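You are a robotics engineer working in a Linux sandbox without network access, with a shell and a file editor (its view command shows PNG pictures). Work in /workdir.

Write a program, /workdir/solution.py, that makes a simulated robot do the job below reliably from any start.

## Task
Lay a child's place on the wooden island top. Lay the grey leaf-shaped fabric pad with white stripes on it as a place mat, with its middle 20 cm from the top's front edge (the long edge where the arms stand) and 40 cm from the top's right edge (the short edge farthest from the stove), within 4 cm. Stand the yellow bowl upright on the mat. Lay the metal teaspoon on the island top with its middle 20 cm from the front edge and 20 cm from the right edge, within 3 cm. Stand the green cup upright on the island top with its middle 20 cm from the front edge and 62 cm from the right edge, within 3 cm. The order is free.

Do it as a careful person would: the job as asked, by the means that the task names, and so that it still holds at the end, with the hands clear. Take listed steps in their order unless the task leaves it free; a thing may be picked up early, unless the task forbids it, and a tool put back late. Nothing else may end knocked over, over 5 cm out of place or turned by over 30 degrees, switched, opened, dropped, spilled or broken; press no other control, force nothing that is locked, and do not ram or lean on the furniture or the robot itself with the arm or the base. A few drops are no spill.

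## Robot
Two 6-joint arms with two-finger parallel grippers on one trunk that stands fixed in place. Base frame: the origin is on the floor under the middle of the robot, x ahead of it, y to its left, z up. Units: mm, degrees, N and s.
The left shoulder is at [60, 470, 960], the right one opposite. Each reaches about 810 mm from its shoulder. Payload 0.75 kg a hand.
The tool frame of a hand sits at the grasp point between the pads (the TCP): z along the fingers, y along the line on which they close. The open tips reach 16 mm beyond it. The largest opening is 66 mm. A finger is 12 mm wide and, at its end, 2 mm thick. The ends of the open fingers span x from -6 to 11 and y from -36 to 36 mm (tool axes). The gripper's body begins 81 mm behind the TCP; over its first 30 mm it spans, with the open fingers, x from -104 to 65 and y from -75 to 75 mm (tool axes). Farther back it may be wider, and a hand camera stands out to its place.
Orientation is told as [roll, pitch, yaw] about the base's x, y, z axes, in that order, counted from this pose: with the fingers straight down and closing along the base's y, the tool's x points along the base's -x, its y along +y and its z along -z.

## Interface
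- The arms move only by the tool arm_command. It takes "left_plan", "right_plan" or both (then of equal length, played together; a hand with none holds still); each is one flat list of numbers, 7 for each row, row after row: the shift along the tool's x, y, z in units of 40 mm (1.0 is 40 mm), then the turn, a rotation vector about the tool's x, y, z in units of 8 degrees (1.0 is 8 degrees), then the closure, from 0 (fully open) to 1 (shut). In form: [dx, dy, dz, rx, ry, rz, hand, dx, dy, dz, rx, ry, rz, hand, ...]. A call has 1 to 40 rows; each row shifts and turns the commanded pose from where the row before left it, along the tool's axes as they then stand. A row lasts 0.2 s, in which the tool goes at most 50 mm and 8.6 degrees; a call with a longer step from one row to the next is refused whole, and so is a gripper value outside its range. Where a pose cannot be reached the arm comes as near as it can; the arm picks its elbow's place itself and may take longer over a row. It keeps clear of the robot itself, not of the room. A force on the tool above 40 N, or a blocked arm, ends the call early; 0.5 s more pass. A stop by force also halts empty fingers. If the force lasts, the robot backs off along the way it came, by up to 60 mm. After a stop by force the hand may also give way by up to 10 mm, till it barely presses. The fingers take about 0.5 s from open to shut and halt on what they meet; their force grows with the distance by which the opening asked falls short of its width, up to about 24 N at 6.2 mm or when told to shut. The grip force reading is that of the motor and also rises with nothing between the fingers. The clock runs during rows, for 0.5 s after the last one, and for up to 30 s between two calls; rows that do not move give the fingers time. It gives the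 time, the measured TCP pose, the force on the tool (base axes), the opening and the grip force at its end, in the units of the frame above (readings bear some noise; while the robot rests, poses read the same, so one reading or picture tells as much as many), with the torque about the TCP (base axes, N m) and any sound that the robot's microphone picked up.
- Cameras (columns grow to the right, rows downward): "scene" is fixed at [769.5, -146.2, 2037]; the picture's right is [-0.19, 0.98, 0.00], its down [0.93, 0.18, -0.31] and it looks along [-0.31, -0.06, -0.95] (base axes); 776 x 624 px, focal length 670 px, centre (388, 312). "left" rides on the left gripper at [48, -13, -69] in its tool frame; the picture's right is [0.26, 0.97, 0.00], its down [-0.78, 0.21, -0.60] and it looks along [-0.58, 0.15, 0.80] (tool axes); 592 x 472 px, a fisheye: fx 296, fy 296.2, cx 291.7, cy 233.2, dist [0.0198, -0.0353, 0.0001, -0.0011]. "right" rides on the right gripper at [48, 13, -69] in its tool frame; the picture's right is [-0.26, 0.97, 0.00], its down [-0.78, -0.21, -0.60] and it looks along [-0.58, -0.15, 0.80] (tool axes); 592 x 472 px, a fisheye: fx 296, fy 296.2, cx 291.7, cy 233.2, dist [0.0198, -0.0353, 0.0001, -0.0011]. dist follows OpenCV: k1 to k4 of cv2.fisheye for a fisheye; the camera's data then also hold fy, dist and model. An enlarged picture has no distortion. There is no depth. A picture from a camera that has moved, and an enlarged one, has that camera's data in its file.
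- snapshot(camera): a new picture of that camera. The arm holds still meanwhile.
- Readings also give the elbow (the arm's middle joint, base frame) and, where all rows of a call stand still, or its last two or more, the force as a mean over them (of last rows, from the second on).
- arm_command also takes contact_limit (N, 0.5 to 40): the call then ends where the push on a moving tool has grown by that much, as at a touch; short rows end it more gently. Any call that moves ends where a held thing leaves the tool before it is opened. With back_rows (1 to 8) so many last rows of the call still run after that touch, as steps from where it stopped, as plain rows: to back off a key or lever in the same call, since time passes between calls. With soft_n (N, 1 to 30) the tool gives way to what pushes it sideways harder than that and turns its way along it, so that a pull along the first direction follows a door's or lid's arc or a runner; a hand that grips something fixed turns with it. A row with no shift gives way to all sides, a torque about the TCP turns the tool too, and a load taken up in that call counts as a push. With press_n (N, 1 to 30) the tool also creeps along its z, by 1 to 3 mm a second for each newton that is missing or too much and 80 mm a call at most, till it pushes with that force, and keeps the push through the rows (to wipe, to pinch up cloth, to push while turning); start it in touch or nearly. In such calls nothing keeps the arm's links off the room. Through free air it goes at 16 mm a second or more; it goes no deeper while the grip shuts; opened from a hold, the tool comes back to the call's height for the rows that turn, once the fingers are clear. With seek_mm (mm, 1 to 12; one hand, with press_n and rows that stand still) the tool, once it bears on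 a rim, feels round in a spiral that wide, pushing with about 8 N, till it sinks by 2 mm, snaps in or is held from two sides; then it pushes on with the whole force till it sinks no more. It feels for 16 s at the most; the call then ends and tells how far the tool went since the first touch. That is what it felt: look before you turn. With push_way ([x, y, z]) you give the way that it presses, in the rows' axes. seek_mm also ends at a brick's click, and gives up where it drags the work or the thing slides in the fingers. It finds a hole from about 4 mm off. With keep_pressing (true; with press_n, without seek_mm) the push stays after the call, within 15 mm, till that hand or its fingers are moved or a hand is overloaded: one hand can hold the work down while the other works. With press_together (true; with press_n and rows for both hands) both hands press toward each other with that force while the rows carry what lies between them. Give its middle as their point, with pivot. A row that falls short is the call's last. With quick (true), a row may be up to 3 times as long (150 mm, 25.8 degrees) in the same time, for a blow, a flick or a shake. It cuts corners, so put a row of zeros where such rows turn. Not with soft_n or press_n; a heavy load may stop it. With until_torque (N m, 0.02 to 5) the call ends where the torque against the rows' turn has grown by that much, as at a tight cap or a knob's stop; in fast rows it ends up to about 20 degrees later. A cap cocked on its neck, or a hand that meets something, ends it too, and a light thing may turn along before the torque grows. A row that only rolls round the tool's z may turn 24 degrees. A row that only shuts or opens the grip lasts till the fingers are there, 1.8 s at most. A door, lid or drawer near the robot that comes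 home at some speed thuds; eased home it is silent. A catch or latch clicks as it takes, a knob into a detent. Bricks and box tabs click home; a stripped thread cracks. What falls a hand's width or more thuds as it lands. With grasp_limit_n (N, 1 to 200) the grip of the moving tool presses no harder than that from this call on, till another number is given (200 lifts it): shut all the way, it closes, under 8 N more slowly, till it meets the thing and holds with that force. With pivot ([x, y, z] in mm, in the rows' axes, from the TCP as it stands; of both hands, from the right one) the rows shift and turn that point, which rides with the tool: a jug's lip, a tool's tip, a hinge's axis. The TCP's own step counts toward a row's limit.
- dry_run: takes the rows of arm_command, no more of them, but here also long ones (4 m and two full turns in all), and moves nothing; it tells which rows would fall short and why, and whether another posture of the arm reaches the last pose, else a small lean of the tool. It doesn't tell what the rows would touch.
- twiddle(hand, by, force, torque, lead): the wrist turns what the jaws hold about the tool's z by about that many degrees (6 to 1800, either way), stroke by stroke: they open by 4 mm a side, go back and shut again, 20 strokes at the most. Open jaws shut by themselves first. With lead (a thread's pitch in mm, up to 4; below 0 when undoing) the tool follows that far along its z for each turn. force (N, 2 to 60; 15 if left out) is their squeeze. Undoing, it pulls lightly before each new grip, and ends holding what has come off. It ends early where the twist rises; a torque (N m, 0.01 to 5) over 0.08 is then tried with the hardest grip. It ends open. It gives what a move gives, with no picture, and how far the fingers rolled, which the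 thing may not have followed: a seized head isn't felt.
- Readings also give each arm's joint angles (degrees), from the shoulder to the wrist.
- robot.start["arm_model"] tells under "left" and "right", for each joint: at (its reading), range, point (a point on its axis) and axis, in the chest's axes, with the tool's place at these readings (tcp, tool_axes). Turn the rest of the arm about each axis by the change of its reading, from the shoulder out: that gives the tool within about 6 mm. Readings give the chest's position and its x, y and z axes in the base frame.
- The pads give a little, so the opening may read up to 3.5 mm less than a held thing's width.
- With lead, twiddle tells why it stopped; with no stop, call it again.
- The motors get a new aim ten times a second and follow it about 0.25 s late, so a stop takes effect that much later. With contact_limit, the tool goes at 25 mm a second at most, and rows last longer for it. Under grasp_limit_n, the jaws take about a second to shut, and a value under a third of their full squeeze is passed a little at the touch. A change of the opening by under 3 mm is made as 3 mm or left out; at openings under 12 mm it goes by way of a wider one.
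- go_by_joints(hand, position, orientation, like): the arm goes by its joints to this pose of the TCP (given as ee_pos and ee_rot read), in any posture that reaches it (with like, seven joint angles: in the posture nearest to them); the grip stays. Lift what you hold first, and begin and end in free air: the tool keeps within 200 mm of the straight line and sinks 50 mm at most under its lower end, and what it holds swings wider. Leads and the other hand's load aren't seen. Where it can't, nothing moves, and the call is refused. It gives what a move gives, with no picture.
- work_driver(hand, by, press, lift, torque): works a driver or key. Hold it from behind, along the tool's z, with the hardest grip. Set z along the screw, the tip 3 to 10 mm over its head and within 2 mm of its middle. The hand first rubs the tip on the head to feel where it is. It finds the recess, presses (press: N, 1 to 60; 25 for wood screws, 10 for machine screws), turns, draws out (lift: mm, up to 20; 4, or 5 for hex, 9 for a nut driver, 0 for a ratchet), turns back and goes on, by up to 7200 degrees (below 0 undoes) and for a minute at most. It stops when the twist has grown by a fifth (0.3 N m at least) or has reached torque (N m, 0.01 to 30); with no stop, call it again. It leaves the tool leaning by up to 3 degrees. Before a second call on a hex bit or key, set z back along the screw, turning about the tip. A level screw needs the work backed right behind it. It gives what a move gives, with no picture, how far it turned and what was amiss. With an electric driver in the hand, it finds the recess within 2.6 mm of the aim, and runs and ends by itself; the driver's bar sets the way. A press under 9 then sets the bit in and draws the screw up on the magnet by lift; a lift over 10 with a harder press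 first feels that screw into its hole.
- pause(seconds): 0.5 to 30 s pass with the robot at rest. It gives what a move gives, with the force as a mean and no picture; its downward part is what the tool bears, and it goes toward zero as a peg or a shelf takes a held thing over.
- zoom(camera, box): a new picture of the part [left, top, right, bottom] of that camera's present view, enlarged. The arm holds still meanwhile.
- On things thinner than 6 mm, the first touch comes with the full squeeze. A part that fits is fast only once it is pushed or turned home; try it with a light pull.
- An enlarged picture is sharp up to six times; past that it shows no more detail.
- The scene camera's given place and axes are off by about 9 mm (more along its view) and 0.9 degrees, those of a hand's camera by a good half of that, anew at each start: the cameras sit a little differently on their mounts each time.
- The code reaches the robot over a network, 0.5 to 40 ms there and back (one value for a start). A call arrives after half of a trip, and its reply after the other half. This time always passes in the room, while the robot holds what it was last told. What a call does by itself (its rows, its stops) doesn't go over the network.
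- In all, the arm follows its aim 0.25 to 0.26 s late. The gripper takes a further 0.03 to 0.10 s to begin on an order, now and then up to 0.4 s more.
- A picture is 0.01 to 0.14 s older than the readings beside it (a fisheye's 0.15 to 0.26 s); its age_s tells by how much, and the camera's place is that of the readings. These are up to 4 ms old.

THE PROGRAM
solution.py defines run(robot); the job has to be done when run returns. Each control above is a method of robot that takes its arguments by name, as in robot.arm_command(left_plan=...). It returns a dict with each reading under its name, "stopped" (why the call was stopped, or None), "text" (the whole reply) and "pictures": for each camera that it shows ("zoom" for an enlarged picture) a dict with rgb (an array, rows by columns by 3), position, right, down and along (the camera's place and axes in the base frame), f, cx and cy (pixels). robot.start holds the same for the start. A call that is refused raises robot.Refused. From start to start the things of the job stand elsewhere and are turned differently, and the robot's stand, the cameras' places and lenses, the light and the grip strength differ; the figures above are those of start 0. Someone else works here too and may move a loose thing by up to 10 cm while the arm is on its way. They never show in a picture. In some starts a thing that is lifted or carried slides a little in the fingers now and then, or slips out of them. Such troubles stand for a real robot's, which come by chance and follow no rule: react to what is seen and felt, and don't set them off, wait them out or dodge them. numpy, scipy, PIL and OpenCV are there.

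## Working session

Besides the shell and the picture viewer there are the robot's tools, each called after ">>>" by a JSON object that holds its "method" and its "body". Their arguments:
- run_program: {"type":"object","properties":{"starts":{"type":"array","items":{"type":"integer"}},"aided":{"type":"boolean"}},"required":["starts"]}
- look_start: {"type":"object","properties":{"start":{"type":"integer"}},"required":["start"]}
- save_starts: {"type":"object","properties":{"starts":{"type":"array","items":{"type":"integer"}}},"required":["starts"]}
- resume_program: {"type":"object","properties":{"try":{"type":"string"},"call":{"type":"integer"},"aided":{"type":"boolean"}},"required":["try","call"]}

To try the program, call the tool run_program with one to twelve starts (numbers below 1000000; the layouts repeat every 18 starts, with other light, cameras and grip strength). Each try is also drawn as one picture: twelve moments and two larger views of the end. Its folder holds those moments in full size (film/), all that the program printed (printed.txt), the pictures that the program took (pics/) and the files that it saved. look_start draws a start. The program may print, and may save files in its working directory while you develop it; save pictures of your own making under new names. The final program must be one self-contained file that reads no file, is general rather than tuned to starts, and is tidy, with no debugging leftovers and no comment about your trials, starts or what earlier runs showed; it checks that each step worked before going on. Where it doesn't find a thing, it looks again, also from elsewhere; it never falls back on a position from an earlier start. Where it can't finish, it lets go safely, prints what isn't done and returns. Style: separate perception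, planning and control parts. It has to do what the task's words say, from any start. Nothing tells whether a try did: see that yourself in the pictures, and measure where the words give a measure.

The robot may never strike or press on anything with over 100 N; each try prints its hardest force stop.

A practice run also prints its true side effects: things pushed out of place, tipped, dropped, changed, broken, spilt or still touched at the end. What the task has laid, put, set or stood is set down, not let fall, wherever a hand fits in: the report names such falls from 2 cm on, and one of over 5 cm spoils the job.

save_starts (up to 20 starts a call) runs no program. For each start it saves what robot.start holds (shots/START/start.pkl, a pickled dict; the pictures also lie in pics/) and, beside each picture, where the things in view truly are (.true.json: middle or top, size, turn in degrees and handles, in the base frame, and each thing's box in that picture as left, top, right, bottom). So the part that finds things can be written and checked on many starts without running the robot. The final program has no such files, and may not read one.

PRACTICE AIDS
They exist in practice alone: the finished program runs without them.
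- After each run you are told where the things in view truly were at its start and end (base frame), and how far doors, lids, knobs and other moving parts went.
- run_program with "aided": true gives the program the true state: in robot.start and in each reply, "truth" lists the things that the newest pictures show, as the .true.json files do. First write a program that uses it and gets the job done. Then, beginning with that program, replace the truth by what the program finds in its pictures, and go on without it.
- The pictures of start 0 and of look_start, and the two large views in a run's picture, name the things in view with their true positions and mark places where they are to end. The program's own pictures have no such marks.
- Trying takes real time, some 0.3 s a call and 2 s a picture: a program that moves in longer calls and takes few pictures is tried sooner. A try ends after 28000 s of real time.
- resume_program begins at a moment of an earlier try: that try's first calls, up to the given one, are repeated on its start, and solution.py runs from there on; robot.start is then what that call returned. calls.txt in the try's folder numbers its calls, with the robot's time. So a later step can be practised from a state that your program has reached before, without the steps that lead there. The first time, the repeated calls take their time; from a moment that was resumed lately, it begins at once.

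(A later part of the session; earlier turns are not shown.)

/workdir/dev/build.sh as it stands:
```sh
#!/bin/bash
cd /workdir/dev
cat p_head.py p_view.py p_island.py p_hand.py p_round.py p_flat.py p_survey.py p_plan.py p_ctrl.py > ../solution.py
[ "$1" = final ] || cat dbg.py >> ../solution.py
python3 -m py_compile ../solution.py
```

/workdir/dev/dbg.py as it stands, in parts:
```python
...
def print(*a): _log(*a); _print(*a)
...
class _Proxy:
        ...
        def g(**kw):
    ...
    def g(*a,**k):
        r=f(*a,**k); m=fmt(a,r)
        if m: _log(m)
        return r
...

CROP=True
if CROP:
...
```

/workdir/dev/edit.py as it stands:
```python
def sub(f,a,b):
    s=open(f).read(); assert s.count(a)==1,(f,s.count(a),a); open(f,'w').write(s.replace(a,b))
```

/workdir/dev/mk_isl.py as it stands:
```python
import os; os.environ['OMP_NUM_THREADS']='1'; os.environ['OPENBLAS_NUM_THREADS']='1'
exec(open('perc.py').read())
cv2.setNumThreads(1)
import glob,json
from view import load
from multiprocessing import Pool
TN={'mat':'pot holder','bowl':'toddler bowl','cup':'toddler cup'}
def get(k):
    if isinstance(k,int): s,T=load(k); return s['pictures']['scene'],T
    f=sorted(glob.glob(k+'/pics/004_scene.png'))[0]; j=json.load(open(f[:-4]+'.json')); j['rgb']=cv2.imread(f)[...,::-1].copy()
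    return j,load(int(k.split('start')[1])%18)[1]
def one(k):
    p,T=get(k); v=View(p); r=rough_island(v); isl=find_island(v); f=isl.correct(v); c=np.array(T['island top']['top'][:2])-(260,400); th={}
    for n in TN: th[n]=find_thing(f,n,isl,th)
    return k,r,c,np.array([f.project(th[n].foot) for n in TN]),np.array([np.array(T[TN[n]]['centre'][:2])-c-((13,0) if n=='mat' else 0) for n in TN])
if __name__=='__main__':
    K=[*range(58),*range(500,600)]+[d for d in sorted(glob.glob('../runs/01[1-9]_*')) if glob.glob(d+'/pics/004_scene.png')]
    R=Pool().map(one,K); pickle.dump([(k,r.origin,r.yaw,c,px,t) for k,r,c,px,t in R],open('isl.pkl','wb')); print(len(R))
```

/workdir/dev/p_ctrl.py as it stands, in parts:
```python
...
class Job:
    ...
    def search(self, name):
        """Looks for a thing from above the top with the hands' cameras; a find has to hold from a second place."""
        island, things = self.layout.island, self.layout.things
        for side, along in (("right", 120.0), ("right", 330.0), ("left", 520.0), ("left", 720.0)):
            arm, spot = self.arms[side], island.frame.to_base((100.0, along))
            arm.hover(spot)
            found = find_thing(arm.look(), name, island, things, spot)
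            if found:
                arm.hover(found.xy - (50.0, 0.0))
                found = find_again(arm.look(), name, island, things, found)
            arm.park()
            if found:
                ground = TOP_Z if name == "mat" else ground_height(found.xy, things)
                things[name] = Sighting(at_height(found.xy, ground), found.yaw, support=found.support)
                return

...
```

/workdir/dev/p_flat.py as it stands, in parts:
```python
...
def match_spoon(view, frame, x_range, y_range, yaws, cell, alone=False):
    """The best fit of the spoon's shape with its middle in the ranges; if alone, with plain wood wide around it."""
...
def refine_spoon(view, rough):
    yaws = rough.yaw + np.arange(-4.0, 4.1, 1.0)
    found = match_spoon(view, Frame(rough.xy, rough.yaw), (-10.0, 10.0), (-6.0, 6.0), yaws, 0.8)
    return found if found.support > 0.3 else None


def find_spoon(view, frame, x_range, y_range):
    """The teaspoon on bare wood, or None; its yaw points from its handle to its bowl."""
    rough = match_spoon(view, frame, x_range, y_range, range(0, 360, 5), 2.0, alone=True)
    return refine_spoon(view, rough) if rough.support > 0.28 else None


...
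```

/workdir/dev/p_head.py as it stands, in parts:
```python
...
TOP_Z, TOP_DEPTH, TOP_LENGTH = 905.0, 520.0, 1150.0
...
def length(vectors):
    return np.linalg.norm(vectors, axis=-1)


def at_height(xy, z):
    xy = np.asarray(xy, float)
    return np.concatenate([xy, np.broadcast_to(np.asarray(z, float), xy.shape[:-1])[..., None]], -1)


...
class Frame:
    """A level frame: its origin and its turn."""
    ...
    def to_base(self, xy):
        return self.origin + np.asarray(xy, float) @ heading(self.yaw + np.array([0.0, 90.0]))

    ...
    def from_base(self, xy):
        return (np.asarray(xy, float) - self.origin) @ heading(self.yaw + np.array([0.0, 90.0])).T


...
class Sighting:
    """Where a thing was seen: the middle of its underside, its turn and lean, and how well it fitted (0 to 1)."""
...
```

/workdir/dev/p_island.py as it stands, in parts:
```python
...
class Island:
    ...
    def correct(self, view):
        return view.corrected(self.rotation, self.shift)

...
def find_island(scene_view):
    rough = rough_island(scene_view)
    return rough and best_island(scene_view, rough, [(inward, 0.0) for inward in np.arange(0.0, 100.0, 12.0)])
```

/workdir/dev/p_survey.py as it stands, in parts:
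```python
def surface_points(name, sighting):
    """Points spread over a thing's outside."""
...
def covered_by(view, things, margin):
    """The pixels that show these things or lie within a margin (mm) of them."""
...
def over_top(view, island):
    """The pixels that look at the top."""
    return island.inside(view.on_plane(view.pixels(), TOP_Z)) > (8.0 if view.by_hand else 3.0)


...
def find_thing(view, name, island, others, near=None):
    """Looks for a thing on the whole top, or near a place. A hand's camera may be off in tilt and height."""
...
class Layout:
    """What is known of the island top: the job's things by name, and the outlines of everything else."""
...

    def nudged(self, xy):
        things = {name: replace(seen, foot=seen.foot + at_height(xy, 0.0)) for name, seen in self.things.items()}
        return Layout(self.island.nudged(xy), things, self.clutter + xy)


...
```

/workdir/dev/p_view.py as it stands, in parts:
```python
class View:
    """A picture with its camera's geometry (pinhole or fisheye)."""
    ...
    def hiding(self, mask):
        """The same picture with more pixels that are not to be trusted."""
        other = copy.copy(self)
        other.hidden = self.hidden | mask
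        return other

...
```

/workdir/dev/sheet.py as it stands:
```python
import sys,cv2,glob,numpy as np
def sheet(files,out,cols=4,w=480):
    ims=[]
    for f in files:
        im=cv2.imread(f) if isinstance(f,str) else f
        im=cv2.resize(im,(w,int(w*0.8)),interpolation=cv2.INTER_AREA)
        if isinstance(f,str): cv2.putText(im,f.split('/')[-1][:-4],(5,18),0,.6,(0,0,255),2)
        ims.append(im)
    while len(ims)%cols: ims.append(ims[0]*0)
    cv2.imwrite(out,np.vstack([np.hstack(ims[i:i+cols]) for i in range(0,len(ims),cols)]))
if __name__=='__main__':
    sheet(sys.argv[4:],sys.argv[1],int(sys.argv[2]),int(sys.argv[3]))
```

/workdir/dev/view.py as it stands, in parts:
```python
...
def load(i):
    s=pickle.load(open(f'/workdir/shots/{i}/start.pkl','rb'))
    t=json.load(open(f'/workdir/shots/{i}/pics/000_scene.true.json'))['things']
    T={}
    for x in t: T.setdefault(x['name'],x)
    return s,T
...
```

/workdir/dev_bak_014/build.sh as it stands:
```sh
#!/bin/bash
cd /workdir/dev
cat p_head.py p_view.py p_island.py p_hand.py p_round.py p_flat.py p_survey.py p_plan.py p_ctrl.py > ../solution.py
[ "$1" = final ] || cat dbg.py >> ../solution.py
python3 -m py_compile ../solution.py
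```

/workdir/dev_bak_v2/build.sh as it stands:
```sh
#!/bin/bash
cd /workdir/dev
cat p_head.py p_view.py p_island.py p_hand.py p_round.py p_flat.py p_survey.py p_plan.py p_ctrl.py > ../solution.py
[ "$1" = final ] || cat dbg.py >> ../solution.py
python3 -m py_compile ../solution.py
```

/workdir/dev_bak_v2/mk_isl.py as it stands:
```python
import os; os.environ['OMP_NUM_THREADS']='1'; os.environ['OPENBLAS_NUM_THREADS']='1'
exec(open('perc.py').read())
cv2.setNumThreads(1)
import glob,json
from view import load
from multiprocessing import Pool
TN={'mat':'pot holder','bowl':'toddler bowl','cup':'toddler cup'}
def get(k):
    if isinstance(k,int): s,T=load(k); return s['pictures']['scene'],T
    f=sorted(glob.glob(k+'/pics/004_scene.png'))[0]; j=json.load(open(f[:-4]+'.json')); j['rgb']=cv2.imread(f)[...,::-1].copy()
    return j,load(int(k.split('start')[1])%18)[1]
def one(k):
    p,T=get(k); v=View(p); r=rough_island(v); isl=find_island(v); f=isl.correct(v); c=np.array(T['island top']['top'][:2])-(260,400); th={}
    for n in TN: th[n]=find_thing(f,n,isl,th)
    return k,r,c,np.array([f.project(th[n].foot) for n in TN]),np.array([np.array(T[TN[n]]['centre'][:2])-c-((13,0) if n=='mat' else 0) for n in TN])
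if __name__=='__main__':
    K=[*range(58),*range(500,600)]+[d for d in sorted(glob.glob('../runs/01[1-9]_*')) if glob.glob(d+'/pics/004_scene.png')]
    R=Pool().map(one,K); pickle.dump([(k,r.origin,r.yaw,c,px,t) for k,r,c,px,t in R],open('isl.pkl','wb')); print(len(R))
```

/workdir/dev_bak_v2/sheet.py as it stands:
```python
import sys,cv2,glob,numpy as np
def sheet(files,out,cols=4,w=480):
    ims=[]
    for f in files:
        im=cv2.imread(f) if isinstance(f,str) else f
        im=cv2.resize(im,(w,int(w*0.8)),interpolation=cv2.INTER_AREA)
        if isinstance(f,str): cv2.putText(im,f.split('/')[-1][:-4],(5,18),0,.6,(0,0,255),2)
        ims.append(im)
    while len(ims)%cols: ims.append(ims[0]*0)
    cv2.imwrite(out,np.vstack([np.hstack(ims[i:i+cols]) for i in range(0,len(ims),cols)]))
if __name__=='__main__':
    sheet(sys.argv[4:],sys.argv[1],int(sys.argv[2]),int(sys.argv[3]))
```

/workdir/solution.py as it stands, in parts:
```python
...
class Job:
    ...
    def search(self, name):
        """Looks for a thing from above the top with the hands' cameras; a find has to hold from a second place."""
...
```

>>> {"method": "run_program", "body": {"starts": [3,6,11], "aided": true}}

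```text
start 3: the program ran to its end; ended at 210 s after 119 calls; force stops 0; side effects: none; picture: runs/024_start3/film.png
truly, at the start (base frame, mm): pot holder middle [490.0, -200.0, 914.0], turned 90.0 degrees; island top top [510.0, -40.0, 905.0], turned 90.0 degrees; toddler bowl middle [323.0, 189.0, 928.0], turned -137.0 degrees; teaspoon middle [289.0, -389.0, 912.0], turned 90.0 degrees; toddler cup middle [487.0, 259.0, 948.0], turned 42.0 degrees; toddler cup middle [680.0, 10.0, 948.0], turned 90.0 degrees; baby bottle middle [442.0, 465.0, 980.0], turned -30.0 degrees
truly, at the end (base frame, mm): pot holder middle [459.0, -30.0, 915.0], turned 89.0 degrees; island top top [510.0, -40.0, 905.0], turned 90.0 degrees; toddler bowl middle [436.0, -45.0, 944.0], turned 161.0 degrees; teaspoon middle [289.0, -389.0, 912.0], turned 90.0 degrees; toddler cup middle [454.0, 188.0, 948.0], turned 47.0 degrees; baby bottle middle [442.0, 465.0, 980.0], turned -30.0 degrees
TEST cut [np.float64(301.3529384009769), np.float64(253.88138504780298)] [510.0, -40.0, 905.0]
Done: the mat is 5 mm from its goal.
Done: the bowl is 19 mm from its goal.
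Done: the cup is 4 mm from its goal.
Not done: the spoon is 222 mm from its goal.

start 6: the program ran to its end; ended at 308 s after 172 calls; force stops 0; side effects: none; picture: runs/024_start6/film.png
truly, at the start (base frame, mm): pot holder middle [491.0, -199.0, 914.0], turned 90.0 degrees; island top top [510.0, -40.0, 905.0], turned 90.0 degrees; toddler bowl middle [403.0, 168.0, 928.0], turned -1.0 degrees; teaspoon middle [324.0, -379.0, 912.0], turned 90.0 degrees; toddler cup middle [433.0, 281.0, 948.0], turned -16.0 degrees; toddler cup middle [680.0, 10.0, 948.0], turned 90.0 degrees; baby bottle middle [442.0, 465.0, 980.0], turned -30.0 degrees
truly, at the end (base frame, mm): pot holder middle [454.0, -42.0, 915.0], turned 90.0 degrees; island top top [510.0, -40.0, 905.0], turned 90.0 degrees; toddler bowl middle [425.0, -55.0, 944.0], turned -69.0 degrees; teaspoon middle [455.0, -251.0, 912.0], turned -1.0 degrees; toddler cup middle [456.0, 174.0, 948.0], turned -26.0 degrees; baby bottle middle [442.0, 465.0, 980.0], turned -30.0 degrees
TEST cut [np.float64(276.3415307072886), np.float64(276.3415307072886)] [510.0, -40.0, 905.0]
Starting over with the bowl: the bowl isn't where it was.
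Done: the mat is 10 mm from its goal.
Done: the bowl is 21 mm from its goal.
Done: the cup is 3 mm from its goal.
Done: the spoon is 11 mm from its goal.

start 11: the program ran to its end; ended at 283 s after 165 calls; force stops 0; side effects: none; picture: runs/024_start11/film.png
truly, at the start (base frame, mm): pot holder middle [491.0, -249.0, 914.0], turned 90.0 degrees; island top top [510.0, -90.0, 905.0], turned 90.0 degrees; toddler bowl middle [329.0, 117.0, 928.0], turned 1.0 degrees; teaspoon middle [283.0, -381.0, 912.0], turned 90.0 degrees; toddler cup middle [458.0, 246.0, 948.0], turned 169.0 degrees; baby bottle middle [442.0, 415.0, 980.0], turned -30.0 degrees; toddler cup middle [680.0, -40.0, 948.0], turned 90.0 degrees
truly, at the end (base frame, mm): pot holder middle [459.0, -84.0, 915.0], turned 89.0 degrees; island top top [510.0, -90.0, 905.0], turned 90.0 degrees; toddler bowl middle [435.0, -91.0, 944.0], turned 12.0 degrees; teaspoon middle [444.0, -305.0, 912.0], turned 2.0 degrees; toddler cup middle [452.0, 127.0, 948.0], turned 102.0 degrees; baby bottle middle [442.0, 415.0, 980.0], turned -30.0 degrees; baby bottle middle [440.0, 510.0, 1000.0], turned -150.0 degrees; bottle teat ring middle [513.0, 408.0, 940.0], turned 90.0 degrees
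TEST cut [np.float64(326.82999524927845), np.float64(326.82999524927845)] [510.0, -90.0, 905.0]
Starting over with the spoon: the fingers missed the spoon.
Done: the mat is 2 mm from its goal.
Done: the bowl is 15 mm from its goal.
Done: the cup is 6 mm from its goal.
Not done: the spoon is 937 mm from its goal.
```

```bash
cd /workdir/runs && for s in 3 11; do echo == $s; grep -E 'spoon (scene|hand)|MOVE|RIGHT|Start' 024_start$s/log.txt | cut -c1-200; done; grep -E 'take|let_go' 024_start11/log.txt | tail -32 | cut -c1-200
```

```text
== 3
  RIGHT EDGE [ 240.2 -401.9] -> [ 239.9 -448.3]
  see spoon scene None
  see spoon scene None
  see spoon scene None
  wide spoon hand [ 290.7 -393.4  905. ] yaw89 lean[0. 0.] sup0.65
  see spoon hand [ 290.2 -397.8  905. ] yaw87 lean[0. 0.] sup0.66
MOVE mat right grasp [ 465.7 -220.4  938. ] z[ 2.6  2.2 -9.4] release [438.2 -53.1 938. ] z[ 2.6  2.2 -9.4] post [array([165.,  49., -13.]), array([84., 58., 10.])]
  see spoon scene None
  see spoon scene None
  see spoon scene None
  wide spoon hand [ 291.9 -393.8  905. ] yaw88 lean[0. 0.] sup0.66
  see spoon hand [ 290.2 -397.4  905. ] yaw88 lean[0. 0.] sup0.65
MOVE bowl left grasp [278.3 135.8 944.3] z[ 5.  -1.2 -8.6] release [385.5 -32.6 962.3] z[ 1.4 -4.9 -8.6] post [array([239.,  48., -40.]), array([75., 52., 61.])]
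  see spoon scene None
  see spoon scene None
  see spoon scene None
  wide spoon hand [ 291.1 -392.8  905. ] yaw89 lean[0. 0.] sup0.67
  see spoon hand [ 290.6 -397.2  905. ] yaw87 lean[0. 0.] sup0.64
MOVE cup left grasp [447.8 238.  981. ] z[  0.7   0.4 -10. ] release [412.4 163.8 981. ] z[  0.7   0.4 -10. ] post [array([110.,  79.,  27.]), array([94., 81., 17.])]
  see spoon scene None
  see spoon scene None
  see spoon scene None
  wide spoon hand [ 291.7 -392.4  905. ] yaw89 lean[0. 0.] sup0.65
  see spoon hand [ 291.2 -397.6  905. ] yaw87 lean[0. 0.] sup0.66
== 11
  RIGHT EDGE [ 238.1 -410. ] -> [ 238.1 -483.8]
  see spoon scene None
  see spoon scene None
  see spoon scene None
  wide spoon hand [ 282.5 -365.   905. ] yaw90 lean[0. 0.] sup0.77
  see spoon hand [ 278.1 -363.3  905. ] yaw86 lean[0. 0.] sup0.68
MOVE mat right grasp [ 464.7 -249.7  938.8] z[ 1.4  1.1 -9.8] release [436.  -85.5 938.8] z[ 1.4  1.1 -9.8] post [array([145.,  62., -11.]), array([73., 71.,  9.])]
  see spoon scene None
  see spoon scene [316.1 644.2 905. ] yaw-178 lean[0. 0.] sup0.34
MOVE bowl right grasp [331.9  68.4 944.3] z[ 3.6  3.7 -8.6] release [ 450.5 -136.4  962.3] z[ 3.6  3.7 -8.6] post [array([76., 50., 62.]), array([159.,  40.,  25.])]
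  see spoon scene [319.4 643.8 905. ] yaw-179 lean[0. 0.] sup0.33
MOVE cup left grasp [437.  224.2 981. ] z[  0.4   0.7 -10. ] release [414.5 142.6 981. ] z[  0.8  -0.2 -10. ] post [array([104.,  82.,  -6.]), array([88., 80., 61.])]
  see spoon scene None
  see spoon scene None
  see spoon scene None
  wide spoon hand [ 282.8 -364.7  905. ] yaw90 lean[0. 0.] sup0.77
  see spoon hand [ 277.5 -363.8  905. ] yaw86 lean[0. 0.] sup0.69
MOVE spoon right grasp [ 277.5 -363.8  921. ] z[  0.   0. -10.] release [ 443.2 -292.4  921. ] z[  0.   0. -10.] post [array([316.,  61., -60.]), array([154.,  69.,  25.])]
  see spoon hand [ 280.2 -364.8  905. ] yaw89 lean[0. 0.] sup0.73
  see spoon hand [ 279.4 -371.1  905. ] yaw88 lean[0. 0.] sup0.70
  see spoon hand None
Starting over with the spoon: the fingers missed the spoon.
  see spoon scene None
  see spoon scene None
  see spoon scene None
  wide spoon hand [ 358.7 -394.1  905. ] yaw90 lean[0. 0.] sup0.66
  see spoon hand [ 358.3 -396.5  905. ] yaw90 lean[0. 0.] sup0.62
MOVE spoon right grasp [ 358.3 -396.5  921. ] z[  0.   0. -10.] release [ 445.1 -299.7  921. ] z[  0.   0. -10.] post [array([259.,  62., -76.]), array([155.,  68.,  24.])]
  see spoon hand [ 362.7 -394.1  905. ] yaw91 lean[0. 0.] sup0.72
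  see spoon hand [ 359.9 -400.9  905. ] yaw90 lean[0. 0.] sup0.67
  see spoon hand [ 360.3 -402.1  905. ] yaw89 lean[0. 0.] sup0.71
  see spoon scene None
  see spoon scene None
  see spoon scene [323.  624.7 905. ] yaw-179 lean[0. 0.] sup0.33
  .60 t109.3 r grip<let_go n1 [455.9, -138.7, 964.7] [19.1, -24.9, 6.6] F[-7.5, -4.6, 0.5] w33.8 g0.0 
  .71 t129.4 l _follow2<steer<take n7 [437.1, 215.5, 997.3] [3.9, -0.7, -30.3] F[3.0, -1.3, 6.3] w30.0 g0.0 
  .72 t131.1 l _follow2<steer<take n6 [436.7, 215.7, 982.7] [3.9, -0.5, -30.3] F[0.5, 0.2, 5.3] w30.0 g0.0 
  .73 t132.0 l grip<take n1 [436.8, 215.7, 982.5] [3.9, -0.5, -30.0] F[0.4, 0.0, 4.5] w3.0 g33.3 
  .74 t132.7 l grip<take n1 [436.8, 215.7, 982.5] [3.9, -0.5, -30.0] F[-0.2, 0.2, 4.2] w3.0 g32.7 
  .91 t150.5 l _follow2<touch_down<let_go n7 [417.2, 132.1, 983.4] [5.3, -0.9, -104.9] F[7.2, -6.3, 14.3] w3.0 g33.0 
  .92 t152.0 l _follow2<touch_down<let_go n5 [417.0, 132.0, 983.4] [5.2, -0.9, -104.9] F[-0.3, 1.0, 7.7] w3.0 g33.3 
  .93 t153.2 l _follow2<let_go n3 [416.7, 132.1, 983.4] [5.2, -0.9, -104.9] F[-0.5, 3.5, 3.0] w3.0 g32.8 
  .94 t154.1 l grip<let_go n1 [416.0, 131.4, 983.4] [5.2, -0.9, -105.0] F[1.0, 0.7, 3.8] w30.0 g0.0 
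  .95 t154.8 l grip<let_go n1 [416.0, 131.4, 983.4] [5.2, -0.9, -105.0] F[1.1, 0.0, 2.8] w30.0 g0.0 
  .113 t190.9 r _follow2<steer<take n7 [280.3, -371.2, 934.8] [-0.4, 0.3, 86.2] F[0.7, 1.0, 7.4] w29.6 g0.0 
  .114 t192.0 r _follow2<steer<take n3 [279.0, -371.7, 927.1] [-0.4, 0.4, 86.3] F[0.3, 0.6, 6.1] w29.6 g0.1 
  .115 t193.9 r _follow2<touch_down<take n7 [280.1, -371.2, 921.9] [-0.5, 0.3, 86.3] F[1.3, -0.6, 11.6] w30.0 g0.5 
  .116 t195.4 r _follow2<touch_down<take n5 [280.0, -371.3, 921.9] [-0.5, 0.3, 86.3] F[2.2, 2.2, 10.0] w29.6 g0.9 
  .117 t196.6 r _follow2<take n3 [278.9, -371.4, 921.9] [-0.1, 0.5, 86.3] F[0.8, 1.8, -2.1] w29.6 g0.3 
  .118 t198.5 r grip<take n1 [278.8, -372.3, 921.7] [0.0, 0.4, 86.1] F[-1.0, 0.6, -2.3] w0.0 g14.5 
  .119 t199.2 r grip<take n1 [278.8, -372.3, 921.7] [0.0, 0.4, 86.1] F[-1.4, 1.0, -1.3] w0.0 g14.1 
  .120 t200.1 r grip<let_go n1 [278.4, -372.3, 921.8] [0.2, 0.4, 86.1] F[2.0, 0.6, 3.0] w29.6 g0.1 
  .121 t200.8 r grip<let_go n1 [278.4, -372.3, 921.8] [0.2, 0.4, 86.1] F[2.6, 0.8, 3.0] w29.6 g0.1 
  .139 t236.9 r _follow2<steer<take n7 [360.2, -400.3, 935.2] [-0.4, -0.7, 89.7] F[0.9, 0.2, 5.4] w30.0 g0.0 
  .140 t238.2 r _follow2<steer<take n4 [359.7, -400.3, 927.7] [-0.4, -0.7, 89.7] F[0.7, 1.5, 7.1] w30.0 g0.1 
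  .141 t240.1 r _follow2<touch_down<take n7 [359.9, -400.6, 921.7] [-0.6, -0.8, 89.7] F[0.2, -0.1, 13.0] w29.6 g0.1 
  .142 t241.6 r _follow2<touch_down<take n5 [359.9, -400.6, 921.7] [-0.6, -0.8, 89.7] F[-1.4, -1.1, 9.7] w29.6 g0.1 
  .143 t242.7 r _follow2<take n3 [359.5, -400.6, 921.8] [-0.5, -0.7, 89.7] F[-3.1, 0.0, -0.7] w30.4 g1.2 
  .144 t245.2 r grip<take n1 [359.5, -400.9, 921.9] [-0.4, -0.9, 89.6] F[9.0, 1.7, 5.4] w4.9 g14.3 
  .145 t245.9 r grip<take n1 [359.4, -400.9, 921.9] [-0.4, -0.9, 89.6] F[8.7, 2.0, 6.4] w4.9 g14.4 
  .154 t263.4 r _follow2<touch_down<let_go n7 [448.1, -301.2, 923.3] [0.7, -0.4, -0.3] F[-1.9, 0.0, 4.2] w4.9 g14.3 
  .155 t264.9 r _follow2<touch_down<let_go n5 [448.5, -301.3, 921.7] [0.8, -0.6, -0.3] F[0.4, -0.1, 9.4] w5.3 g14.9 
  .156 t266.4 r _follow2<touch_down<let_go n5 [448.5, -301.3, 921.7] [0.8, -0.6, -0.3] F[-2.7, -0.8, 8.2] w5.3 g15.0 
  .157 t267.5 r _follow2<let_go n3 [447.6, -301.6, 921.9] [0.7, -0.4, -0.3] F[-9.2, -2.7, -0.4] w5.3 g15.2 
  .158 t268.4 r grip<let_go n1 [448.0, -308.9, 922.0] [0.1, 0.0, -0.5] F[-10.3, -7.9, 5.3] w29.3 g0.0 
  .159 t269.1 r grip<let_go n1 [448.0, -308.9, 922.0] [0.1, 0.0, -0.5] F[-8.2, -7.2, 4.7] w29.3 g0.1 
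```

```bash
cd /workdir/runs && for p in 'see spoon scene' 'see spoon hand'; do echo $p; grep -h "$p" 01[0-9]_*/log.txt 02[0-2]_*/log.txt 2>/dev/null | grep -o 'sup[0-9.]*' | cut -c4- | sort -n | awk '{a[NR]=$1} END{print NR; for(i=1;i<=12;i++) printf "%s ",a[i]; print "... median",a[int(NR/2)]}'; done; cd ../dev; python3 - <<'E'
import pickle,numpy as np
R=pickle.load(open('srch.pkl','rb')); A=np.array([r[2:] for r in R]); s,d,g=A[:,4:7].T
print(np.sort(g[(d<45)&(A[:,0]>.9)])[:10])
E
cat t_isl8.py
```

```text
see spoon scene
290
0.52 0.52 0.56 0.57 0.57 0.57 0.58 0.60 0.60 0.61 0.61 0.61 ... median 0.73
see spoon hand
211
0.41 0.44 0.45 0.49 0.51 0.53 0.58 0.59 0.59 0.59 0.59 0.59 ... median 0.73
[0.4520939  0.55791342 0.58871967 0.61506265 0.61577797 0.63064283
 0.63803035 0.65006369 0.6506719  0.67010611]
exec(open('mk_isl.py').read().split('def one')[0])
from sheet import sheet
def one(k):
    p,T=get(k); v=View(p); isl=find_island(v)
    near,far=([int(np.sum(np.abs(m)<2.5)) for m in isl.misses(v,isl.edges(v,i,8.))] for i in(8.,90.))
    plan=PlanView(isl.correct(v),isl.frame,(30,490),(-6,6),TOP_Z,1.); s=contrast(ndimage.uniform_filter1d(plan.rgb,12,axis=0),1).max(1)[plan.valid.all(1)]
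    return k,near,far,float(np.median(s))
if __name__=='__main__':
    R=Pool().map(one,[d[0] for d in pickle.load(open('isl.pkl','rb'))])
    A=sorted(R,key=lambda r:r[1][2])[:4]; B=sorted(R,key=lambda r:r[3])[:6]; C=sorted(R,key=lambda r:r[1][0])[:4]
    for r in A+[0]+B+[0]+C: print(r)
    ims=[]
    for r in A[:3]+B[:3]:
        im=get(r[0])[0]['rgb'][...,::-1].copy(); cv2.putText(im,str(r[0])[-8:],(10,40),0,1.3,(0,0,255),3); ims.append(im)
    sheet(ims,'../tmp/s.png',3,600)
```

```bash
cd /workdir/dev && cat > t_false.py <<'E'
"""Scene pictures: the true spoon's scores, and the best false ones with the true spoon hidden."""
exec(open('mk_isl.py').read().split('def one')[0])
def one(k):
    p,T=get(k); v=View(p); isl=find_island(v); f=isl.correct(v); c=np.array(T['island top']['top'][:2])-(260,400); th={}
    for n in TN: th[n]=find_thing(f,n,isl,th)
    true=Sighting(at_height(isl.frame.to_base(np.array(T['teaspoon']['centre'][:2])-c),TOP_Z),T['teaspoon']['yaw']); r=[]
    for o in (th,{**th,'spoon':true}):
        w=f.hiding(~over_top(f,isl)|covered_by(f,th,4.)|(covered_by(f,{'spoon':true},25.) if 'spoon' in o else False))
        a=match_spoon(w,isl.frame,(-40,560),(-60,1150),range(0,360,5),2.,True)
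        b=match_spoon(w,Frame(a.xy,a.yaw),(-10,10),(-6,6),a.yaw+np.arange(-4,4.1),.8)
        r+=[a.support,b.support,*isl.frame.from_base(a.xy)]
    return k,r
if __name__=='__main__':
    K=[d[0] for d in pickle.load(open('isl.pkl','rb')) if isinstance(d[0],str)]
    R=Pool().map(one,K); A=np.array([r[1] for r in R]); np.set_printoptions(precision=2); print(len(A))
    print('true',np.sort(A[:,0])[:6],np.sort(A[:,1])[:6]); print(A[np.argsort(-A[:,4])[:14],4:])
E
time timeout 575 python3 t_false.py
```

```text
62
true [0.4  0.44 0.49 0.49 0.49 0.5 ] [0.46 0.56 0.61 0.61 0.61 0.66]
[[   0.35    0.51  152.    832.  ]
 [   0.34    0.48   78.   1128.  ]
 [   0.33    0.45  142.    834.  ]
 [   0.33    0.45  142.    834.  ]
 [   0.32    0.4   166.    818.  ]
 [   0.3     0.4    78.   1130.  ]
 [   0.29    0.48  144.    842.  ]
 [   0.29    0.48  144.    842.  ]
 [   0.29    0.43  466.   1130.  ]
 [   0.29    0.31  368.   1130.  ]
 [   0.26    0.34  236.    870.  ]
 [   0.25    0.38  246.    822.  ]
 [   0.25    0.06   16.     72.  ]
 [   0.24    0.19   14.    368.  ]]
real	3m56.199s
user	7m11.908s
sys	0m2.777s
```

```bash
cd /workdir/dev && cat > e24.py <<'E'
from edit import sub
sub('p_flat.py','''    return refine_spoon(view, rough) if rough.support > 0.28 else None''',
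'''    return refine_spoon(view, rough) if rough.support > (0.28 if view.by_hand else 0.36) else None''')
sub('p_survey.py','''    def nudged(self, xy):
        things = {''','''    def adding(self, name, sighting):
        """The layout with a thing that a hand has found; the outlines close about it are its own."""
        own = length(self.clutter[:, None] - surface_points(name, sighting)[:, :2]).min(1) < 40.0
        return Layout(self.island, {**self.things, name: sighting}, self.clutter[~own])

    def nudged(self, xy):
        things = {''')
sub('p_ctrl.py','''                things[name] = Sighting(at_height(found.xy, ground), found.yaw, support=found.support)
''','''                self.layout = self.layout.adding(name, Sighting(at_height(found.xy, ground), found.yaw))
''')
E
PYTHONPATH=. python3 e24.py && ./build.sh && grep -n 'support' p_plan.py p_ctrl.py
```

```text
(no output)
```

>>> {"method": "run_program", "body": {"starts": [3,11,14], "aided": true}}

```text
start 3: the program ran to its end; ended at 264 s after 150 calls; force stops 0; side effects: none; picture: runs/025_start3/film.png
truly, at the start (base frame, mm): pot holder middle [490.0, -200.0, 914.0], turned 90.0 degrees; island top top [510.0, -40.0, 905.0], turned 90.0 degrees; toddler bowl middle [323.0, 189.0, 928.0], turned -137.0 degrees; teaspoon middle [289.0, -389.0, 912.0], turned 90.0 degrees; toddler cup middle [487.0, 259.0, 948.0], turned 42.0 degrees; toddler cup middle [680.0, 10.0, 948.0], turned 90.0 degrees; baby bottle middle [442.0, 465.0, 980.0], turned -30.0 degrees
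truly, at the end (base frame, mm): pot holder middle [459.0, -32.0, 915.0], turned 89.0 degrees; island top top [510.0, -40.0, 905.0], turned 90.0 degrees; toddler bowl middle [435.0, -44.0, 944.0], turned -175.0 degrees; teaspoon middle [453.0, -240.0, 912.0], turned 1.0 degrees; toddler cup middle [452.0, 187.0, 948.0], turned 48.0 degrees; baby bottle middle [442.0, 465.0, 980.0], turned -30.0 degrees
TEST cut [np.float64(301.3529384009769), np.float64(253.88138504780298)] [510.0, -40.0, 905.0]
Done: the mat is 5 mm from its goal.
Done: the bowl is 18 mm from its goal.
Done: the cup is 4 mm from its goal.
Done: the spoon is 6 mm from its goal.

start 11: the program ran to its end; ended at 288 s after 159 calls; force stops 0; side effects: none; picture: runs/025_start11/film.png
truly, at the start (base frame, mm): pot holder middle [491.0, -249.0, 914.0], turned 90.0 degrees; island top top [510.0, -90.0, 905.0], turned 90.0 degrees; toddler bowl middle [329.0, 117.0, 928.0], turned 1.0 degrees; teaspoon middle [283.0, -381.0, 912.0], turned 90.0 degrees; toddler cup middle [458.0, 246.0, 948.0], turned 169.0 degrees; baby bottle middle [442.0, 415.0, 980.0], turned -30.0 degrees; toddler cup middle [680.0, -40.0, 948.0], turned 90.0 degrees
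truly, at the end (base frame, mm): pot holder middle [460.0, -83.0, 915.0], turned 89.0 degrees; island top top [510.0, -90.0, 905.0], turned 90.0 degrees; toddler bowl middle [436.0, -91.0, 944.0], turned 9.0 degrees; teaspoon middle [445.0, -304.0, 912.0], turned 1.0 degrees; toddler cup middle [450.0, 129.0, 948.0], turned 102.0 degrees; baby bottle middle [442.0, 415.0, 980.0], turned -30.0 degrees; baby bottle middle [440.0, 510.0, 1000.0], turned -150.0 degrees
TEST cut [np.float64(326.82999524927845), np.float64(326.82999524927845)] [510.0, -90.0, 905.0]
Done: the mat is 2 mm from its goal.
Done: the bowl is 15 mm from its goal.
Done: the cup is 3 mm from its goal.
Done: the spoon is 10 mm from its goal.

start 14: the program ran to its end; ended at 288 s after 187 calls; force stops 0; side effects: none; picture: runs/025_start14/film.png
truly, at the start (base frame, mm): pot holder middle [541.0, -199.0, 914.0], turned 90.0 degrees; island top top [560.0, -40.0, 905.0], turned 90.0 degrees; toddler bowl middle [397.0, 180.0, 928.0], turned -52.0 degrees; teaspoon middle [342.0, -237.0, 912.0], turned 90.0 degrees; toddler cup middle [549.0, 237.0, 948.0], turned 159.0 degrees; baby bottle middle [492.0, 465.0, 980.0], turned -30.0 degrees
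truly, at the end (base frame, mm): pot holder middle [506.0, -33.0, 914.0], turned 90.0 degrees; island top top [560.0, -40.0, 905.0], turned 90.0 degrees; toddler bowl middle [498.0, -37.0, 945.0], turned -59.0 degrees; teaspoon middle [498.0, -242.0, 912.0], turned 1.0 degrees; toddler cup middle [502.0, 180.0, 948.0], turned 167.0 degrees
TEST cut [np.float64(197.83601840349453), np.float64(197.83601840349453)] [560.0, -40.0, 905.0]
Done: the mat is 9 mm from its goal.
Done: the bowl is 9 mm from its goal.
Done: the cup is 1 mm from its goal.
Done: the spoon is 5 mm from its goal.
```

```bash
cd /workdir/dev && sed -i 's/^CROP=True/CROP=False/' dbg.py && ./build.sh final && cp ../solution.py final_v3.py && rm -rf ../dev_bak_v3 && mkdir ../dev_bak_v3 && cp p_*.py dbg.py ../dev_bak_v3/ && cd .. && wc -l solution.py && awk 'length>120{print FILENAME": "FNR": "length}' solution.py; python3 -m pyflakes solution.py 2>&1 | head; python3 - <<'E'
import re,ast
s=open('/workdir/solution.py').read(); L=s.split('\n')
for i,l in enumerate(L):
    if re.match(r'(def |class |@|# =====)',l) and not L[i-1].startswith('@'):
        n=0
        while L[i-1-n]=='' : n+=1
        prev=L[i-1-n]
        if n!=2 and not prev.startswith('# ====='): print(i+1,n,l[:60])
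t=ast.parse(s)
names=[n.name for n in ast.walk(t) if isinstance(n,(ast.FunctionDef,ast.ClassDef))]+[x.id for n in t.body if isinstance(n,ast.Assign) for tt in n.targets for x in ast.walk(tt) if isinstance(x,ast.Name)]
print('unused',[n for n in set(names) if len(re.findall(r'\b'+n+r'\b',s))<2 and not n.startswith('__')])
print([ (i+1,l) for i,l in enumerate(L) if re.search(r'truth|open\(|pickle|TEST|debug|trial',l)])
E
grep -n '#' solution.py; tail -c 200 solution.py | cat -A | tail -3
```

```text
1502 solution.py
python3.13: No module named pyflakes
337 3 def in_tool_frame(view, pose):
1112 1 # ==========================================================
unused []
[]
21:# Goals as (distance from the front edge, distance from the right edge). The bowl's is the mat's middle.
23:# The mat's tolerance is a centimetre short of the task's, as its hanging loop makes its middle that uncertain.
37:# ======================================================================== Geometry
112:# ======================================================================== Perception
747:# ======================================================================== Planning
766:# A hard pinch would roll the spoon's flat neck onto its side.
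1112:# ======================================================================== Control
1288:    # ---- looking
1362:    # ---- moving
1459:    # ---- the job as a whole
    except Setback as setback:$
        print(f"Giving up: {setback}.")$
    job.report()$
```

```bash
cd /workdir/dev && python3 - <<'E'
s=open('p_island.py').read().rstrip('\n')+'\n\n'; open('p_island.py','w').write(s)
s=open('p_plan.py').read().rstrip('\n')+'\n\n'; open('p_plan.py','w').write(s)
E
./build.sh final && cp ../solution.py final_v3.py && cp p_*.py ../dev_bak_v3/ && sed -n '330,338p;1106,1114p' ../solution.py | cut -c1-70 && md5sum ../solution.py
```

```text
def find_island(scene_view):
    rough = rough_island(scene_view)
    return rough and best_island(scene_view, rough, [(inward, 0.0) for


def in_tool_frame(view, pose):
    other = copy.copy(view)
    other.origin = pose.axes.T @ (view.origin - pose.position)


def next_move(arms, layout, pending):
    return next(filter(None, candidate_moves(arms, layout, pending)), 


# ====================================================================

PRESS_FORCE, PRESSED_GIVE = 3.0, 10.0
5c689cd15f90ee43a84604dd9dd6d730  ../solution.py
```

>>> {"method": "run_program", "body": {"starts": [555,561,513,505,531,507,41,53,516,589,202,209]}}

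```text
start 555: the program ran to its end; ended at 185 s after 117 calls; force stops 0; side effects: none; picture: runs/026_start555/film.png
truly, at the start (base frame, mm): pot holder middle [491.0, -199.0, 914.0], turned 90.0 degrees; island top top [510.0, -40.0, 905.0], turned 90.0 degrees; toddler bowl middle [340.0, 150.0, 928.0], turned 90.0 degrees; teaspoon middle [331.0, -348.0, 912.0], turned 90.0 degrees; toddler cup middle [303.0, 272.0, 948.0], turned 176.0 degrees; toddler cup middle [680.0, 10.0, 948.0], turned 90.0 degrees
truly, at the end (base frame, mm): pot holder middle [461.0, -40.0, 914.0], turned 89.0 degrees; island top top [510.0, -40.0, 905.0], turned 90.0 degrees; toddler bowl middle [449.0, -48.0, 945.0], turned 8.0 degrees; teaspoon middle [449.0, -237.0, 912.0], turned -1.0 degrees; toddler cup middle [455.0, 179.0, 948.0], turned 176.0 degrees; baby bottle middle [442.0, 465.0, 980.0], turned -30.0 degrees
Done: the mat is 3 mm from its goal.
Done: the bowl is 13 mm from its goal.
Done: the cup is 3 mm from its goal.
Done: the spoon is 2 mm from its goal.

start 561: the program ran to its end; ended at 188 s after 119 calls; force stops 0; side effects: none; picture: runs/026_start561/film.png
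truly, at the start (base frame, mm): pot holder middle [490.0, -200.0, 914.0], turned 90.0 degrees; island top top [510.0, -40.0, 905.0], turned 90.0 degrees; toddler bowl middle [323.0, 189.0, 928.0], turned -137.0 degrees; teaspoon middle [289.0, -389.0, 912.0], turned 90.0 degrees; toddler cup middle [487.0, 259.0, 948.0], turned 42.0 degrees; toddler cup middle [680.0, 10.0, 948.0], turned 90.0 degrees; baby bottle middle [442.0, 465.0, 980.0], turned -30.0 degrees
truly, at the end (base frame, mm): pot holder middle [456.0, -36.0, 915.0], turned 90.0 degrees; island top top [510.0, -40.0, 905.0], turned 90.0 degrees; toddler bowl middle [438.0, -47.0, 945.0], turned -160.0 degrees; teaspoon middle [455.0, -246.0, 912.0], turned 1.0 degrees; toddler cup middle [454.0, 179.0, 948.0], turned 41.0 degrees; baby bottle middle [442.0, 465.0, 980.0], turned -30.0 degrees
Done: the mat is 7 mm from its goal.
Done: the bowl is 15 mm from its goal.
Done: the cup is 2 mm from its goal.
Done: the spoon is 10 mm from its goal.

start 513: the program ran to its end; ended at 183 s after 117 calls; force stops 0; side effects: none; picture: runs/026_start513/film.png
truly, at the start (base frame, mm): pot holder middle [491.0, -199.0, 914.0], turned 90.0 degrees; island top top [510.0, -40.0, 905.0], turned 90.0 degrees; toddler bowl middle [447.0, 154.0, 928.0], turned -82.0 degrees; teaspoon middle [282.0, -218.0, 912.0], turned 90.0 degrees; toddler cup middle [383.0, 299.0, 948.0], turned 82.0 degrees; baby bottle middle [442.0, 465.0, 980.0], turned -30.0 degrees
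truly, at the end (base frame, mm): pot holder middle [466.0, -35.0, 914.0], turned 91.0 degrees; island top top [510.0, -40.0, 905.0], turned 90.0 degrees; toddler bowl middle [453.0, -30.0, 945.0], turned -108.0 degrees; teaspoon middle [460.0, -238.0, 912.0], turned 1.0 degrees; toddler cup middle [454.0, 189.0, 948.0], turned 55.0 degrees; baby bottle middle [442.0, 465.0, 980.0], turned -30.0 degrees
Done: the mat is 2 mm from its goal.
Done: the bowl is 6 mm from its goal.
Done: the cup is 4 mm from its goal.
Done: the spoon is 11 mm from its goal.

start 505: the program ran to its end; ended at 195 s after 117 calls; force stops 0; side effects: none; picture: runs/026_start505/film.png
truly, at the start (base frame, mm): pot holder middle [540.0, -200.0, 914.0], turned 90.0 degrees; island top top [560.0, -40.0, 905.0], turned 90.0 degrees; toddler bowl middle [476.0, 158.0, 928.0], turned 173.0 degrees; teaspoon middle [332.0, -256.0, 912.0], turned 90.0 degrees; toddler cup middle [529.0, 298.0, 948.0], turned 29.0 degrees; baby bottle middle [492.0, 465.0, 980.0], turned -30.0 degrees
truly, at the end (base frame, mm): pot holder middle [516.0, -36.0, 914.0], turned 89.0 degrees; island top top [560.0, -40.0, 905.0], turned 90.0 degrees; toddler bowl middle [507.0, -41.0, 945.0], turned 164.0 degrees; teaspoon middle [490.0, -238.0, 912.0], turned -2.0 degrees; toddler cup middle [503.0, 169.0, 948.0], turned -15.0 degrees; baby bottle middle [492.0, 465.0, 980.0], turned -30.0 degrees
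Done: the mat is 6 mm from its goal.
Done: the bowl is 12 mm from its goal.
Done: the cup is 4 mm from its goal.
Done: the spoon is 11 mm from its goal.

start 531: the program ran to its end; ended at 186 s after 118 calls; force stops 0; side effects: none; picture: runs/026_start531/film.png
truly, at the start (base frame, mm): pot holder middle [490.0, -200.0, 914.0], turned 90.0 degrees; island top top [510.0, -40.0, 905.0], turned 90.0 degrees; toddler bowl middle [447.0, 154.0, 928.0], turned -82.0 degrees; teaspoon middle [282.0, -218.0, 912.0], turned 90.0 degrees; toddler cup middle [383.0, 299.0, 948.0], turned 82.0 degrees; baby bottle middle [442.0, 465.0, 980.0], turned -30.0 degrees
truly, at the end (base frame, mm): pot holder middle [455.0, -40.0, 914.0], turned 89.0 degrees; toddler bowl middle [443.0, -49.0, 945.0], turned -112.0 degrees; teaspoon middle [462.0, -246.0, 912.0], turned 2.0 degrees; toddler cup middle [451.0, 174.0, 948.0], turned 42.0 degrees; baby bottle middle [442.0, 465.0, 980.0], turned -30.0 degrees
Done: the mat is 11 mm from its goal.
Done: the bowl is 11 mm from its goal.
Done: the cup is 2 mm from its goal.
Done: the spoon is 15 mm from its goal.

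start 507: the program ran to its end; ended at 205 s after 126 calls; force stops 0; side effects: none; picture: runs/026_start507/film.png
truly, at the start (base frame, mm): pot holder middle [490.0, -200.0, 914.0], turned 90.0 degrees; island top top [510.0, -40.0, 905.0], turned 90.0 degrees; toddler bowl middle [323.0, 189.0, 928.0], turned -137.0 degrees; teaspoon middle [289.0, -389.0, 912.0], turned 90.0 degrees; toddler cup middle [487.0, 259.0, 948.0], turned 42.0 degrees; toddler cup middle [680.0, 10.0, 948.0], turned 90.0 degrees
truly, at the end (base frame, mm): pot holder middle [457.0, -35.0, 914.0], turned 90.0 degrees; island top top [510.0, -40.0, 905.0], turned 90.0 degrees; toddler bowl middle [443.0, -36.0, 946.0], turned -142.0 degrees; teaspoon middle [450.0, -248.0, 912.0], turned -1.0 degrees; toddler cup middle [452.0, 184.0, 948.0], turned 46.0 degrees; baby bottle middle [442.0, 465.0, 980.0], turned -30.0 degrees
Starting over with the bowl: the bowl isn't where it was.
Done: the mat is 4 mm from its goal.
Done: the bowl is 4 mm from its goal.
Done: the cup is 3 mm from its goal.
Done: the spoon is 10 mm from its goal.

start 41: the program ran to its end; ended at 225 s after 137 calls; force stops 0; side effects: none; picture: runs/026_start41/film.png
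truly, at the start (base frame, mm): pot holder middle [540.0, -200.0, 914.0], turned 90.0 degrees; island top top [560.0, -40.0, 905.0], turned 90.0 degrees; toddler bowl middle [378.0, 164.0, 928.0], turned 96.0 degrees; teaspoon middle [341.0, -272.0, 912.0], turned 90.0 degrees; toddler cup middle [403.0, 292.0, 948.0], turned 59.0 degrees; baby bottle middle [492.0, 465.0, 980.0], turned -30.0 degrees
truly, at the end (base frame, mm): pot holder middle [514.0, -37.0, 914.0], turned 89.0 degrees; island top top [560.0, -40.0, 905.0], turned 90.0 degrees; toddler bowl middle [507.0, -53.0, 944.0], turned 25.0 degrees; teaspoon middle [504.0, -234.0, 912.0], turned 2.0 degrees; toddler cup middle [511.0, 184.0, 948.0], turned 41.0 degrees
Starting over with the spoon: the right arm stopped (stopped in row 9 (right hand): the held thing left the tool; the commanded pose is now the measured one).
Done: the mat is 4 mm from its goal.
Done: the bowl is 20 mm from its goal.
Done: the cup is 11 mm from its goal.
Done: the spoon is 7 mm from its goal.

start 53: the program ran to its end; ended at 184 s after 118 calls; force stops 0; side effects: none; picture: runs/026_start53/film.png
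truly, at the start (base frame, mm): pot holder middle [491.0, -199.0, 914.0], turned 90.0 degrees; island top top [510.0, -40.0, 905.0], turned 90.0 degrees; toddler bowl middle [361.0, 161.0, 928.0], turned -74.0 degrees; teaspoon middle [284.0, -167.0, 912.0], turned 90.0 degrees; toddler cup middle [353.0, 295.0, 948.0], turned -170.0 degrees; baby bottle middle [442.0, 465.0, 980.0], turned -30.0 degrees; toddler cup middle [680.0, 10.0, 948.0], turned 90.0 degrees
truly, at the end (base frame, mm): pot holder middle [460.0, -38.0, 915.0], turned 89.0 degrees; island top top [510.0, -40.0, 905.0], turned 90.0 degrees; toddler bowl middle [442.0, -48.0, 945.0], turned -142.0 degrees; teaspoon middle [462.0, -247.0, 912.0], turned -1.0 degrees; toddler cup middle [453.0, 178.0, 948.0], turned 167.0 degrees; baby bottle middle [442.0, 465.0, 980.0], turned -30.0 degrees
Done: the mat is 4 mm from its goal.
Done: the bowl is 13 mm from its goal.
Done: the cup is 1 mm from its goal.
Done: the spoon is 14 mm from its goal.

start 516: the program ran to its end; ended at 190 s after 118 calls; force stops 0; side effects: none; picture: runs/026_start516/film.png
truly, at the start (base frame, mm): pot holder middle [491.0, -199.0, 914.0], turned 90.0 degrees; island top top [510.0, -40.0, 905.0], turned 90.0 degrees; toddler bowl middle [381.0, 161.0, 928.0], turned 96.0 degrees; teaspoon middle [296.0, -214.0, 912.0], turned 90.0 degrees; toddler cup middle [394.0, 290.0, 948.0], turned -87.0 degrees; toddler cup middle [680.0, 10.0, 948.0], turned 90.0 degrees
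truly, at the end (base frame, mm): pot holder middle [461.0, -40.0, 914.0], turned 90.0 degrees; island top top [510.0, -40.0, 905.0], turned 90.0 degrees; toddler bowl middle [450.0, -37.0, 946.0], turned 35.0 degrees; teaspoon middle [457.0, -244.0, 912.0], turned -3.0 degrees; toddler cup middle [453.0, 179.0, 948.0], turned -146.0 degrees; baby bottle middle [442.0, 465.0, 980.0], turned -30.0 degrees
Done: the mat is 3 mm from its goal.
Done: the bowl is 7 mm from its goal.
Done: the cup is 3 mm from its goal.
Done: the spoon is 9 mm from its goal.

start 589: the program ran to its end; ended at 230 s after 152 calls; force stops 0; side effects: none; picture: runs/026_start589/film.png
truly, at the start (base frame, mm): pot holder middle [540.0, -250.0, 914.0], turned 90.0 degrees; island top top [560.0, -90.0, 905.0], turned 90.0 degrees; toddler bowl middle [443.0, 110.0, 928.0], turned -173.0 degrees; teaspoon middle [356.0, -314.0, 912.0], turned 90.0 degrees; toddler cup middle [347.0, 230.0, 948.0], turned -96.0 degrees; baby bottle middle [492.0, 415.0, 980.0], turned -30.0 degrees
truly, at the end (base frame, mm): pot holder middle [514.0, -89.0, 915.0], turned 90.0 degrees; island top top [560.0, -90.0, 905.0], turned 90.0 degrees; toddler bowl middle [497.0, -87.0, 946.0], turned 169.0 degrees; teaspoon middle [497.0, -287.0, 912.0], turned 2.0 degrees; toddler cup middle [496.0, 125.0, 948.0], turned -100.0 degrees; baby bottle middle [492.0, 415.0, 980.0], turned -30.0 degrees
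Done: the mat is 1 mm from its goal.
Done: the bowl is 5 mm from its goal.
Done: the cup is 7 mm from its goal.
Done: the spoon is 5 mm from its goal.

start 202: the program ran to its end; ended at 186 s after 117 calls; force stops 0; side effects: none; picture: runs/026_start202/film.png
truly, at the start (base frame, mm): pot holder middle [491.0, -149.0, 914.0], turned 90.0 degrees; island top top [510.0, 10.0, 905.0], turned 90.0 degrees; toddler bowl middle [383.0, 211.0, 928.0], turned -161.0 degrees; teaspoon middle [287.0, -175.0, 912.0], turned 90.0 degrees; toddler cup middle [345.0, 342.0, 948.0], turned 106.0 degrees; baby bottle middle [442.0, 515.0, 980.0], turned -30.0 degrees
truly, at the end (base frame, mm): pot holder middle [462.0, 13.0, 914.0], turned 89.0 degrees; island top top [510.0, 10.0, 905.0], turned 90.0 degrees; toddler bowl middle [448.0, 6.0, 945.0], turned 164.0 degrees; teaspoon middle [441.0, -191.0, 912.0], turned -2.0 degrees; toddler cup middle [452.0, 231.0, 948.0], turned 106.0 degrees; baby bottle middle [442.0, 515.0, 980.0], turned -30.0 degrees
Done: the mat is 5 mm from its goal.
Done: the bowl is 11 mm from its goal.
Done: the cup is 2 mm from its goal.
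Done: the spoon is 9 mm from its goal.

start 209: the program ran to its end; ended at 205 s after 126 calls; force stops 0; side effects: none; picture: runs/026_start209/film.png
truly, at the start (base frame, mm): pot holder middle [491.0, -249.0, 914.0], turned 90.0 degrees; island top top [510.0, -90.0, 905.0], turned 90.0 degrees; toddler bowl middle [329.0, 117.0, 928.0], turned 1.0 degrees; teaspoon middle [283.0, -381.0, 912.0], turned 90.0 degrees; toddler cup middle [458.0, 246.0, 948.0], turned 169.0 degrees; toddler cup middle [680.0, -40.0, 948.0], turned 90.0 degrees
truly, at the end (base frame, mm): pot holder middle [466.0, -93.0, 915.0], turned 89.0 degrees; island top top [510.0, -90.0, 905.0], turned 90.0 degrees; toddler bowl middle [433.0, -92.0, 944.0], turned 12.0 degrees; teaspoon middle [444.0, -284.0, 912.0], turned 0.0 degrees; toddler cup middle [452.0, 131.0, 948.0], turned 167.0 degrees; baby bottle middle [442.0, 415.0, 980.0], turned -30.0 degrees; baby bottle middle [440.0, 510.0, 1000.0], turned -150.0 degrees
Starting over with the cup: the cup isn't where it was.
Done: the mat is 2 mm from its goal.
Done: the bowl is 21 mm from its goal.
Done: the cup is 3 mm from its goal.
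Done: the spoon is 8 mm from its goal.
```

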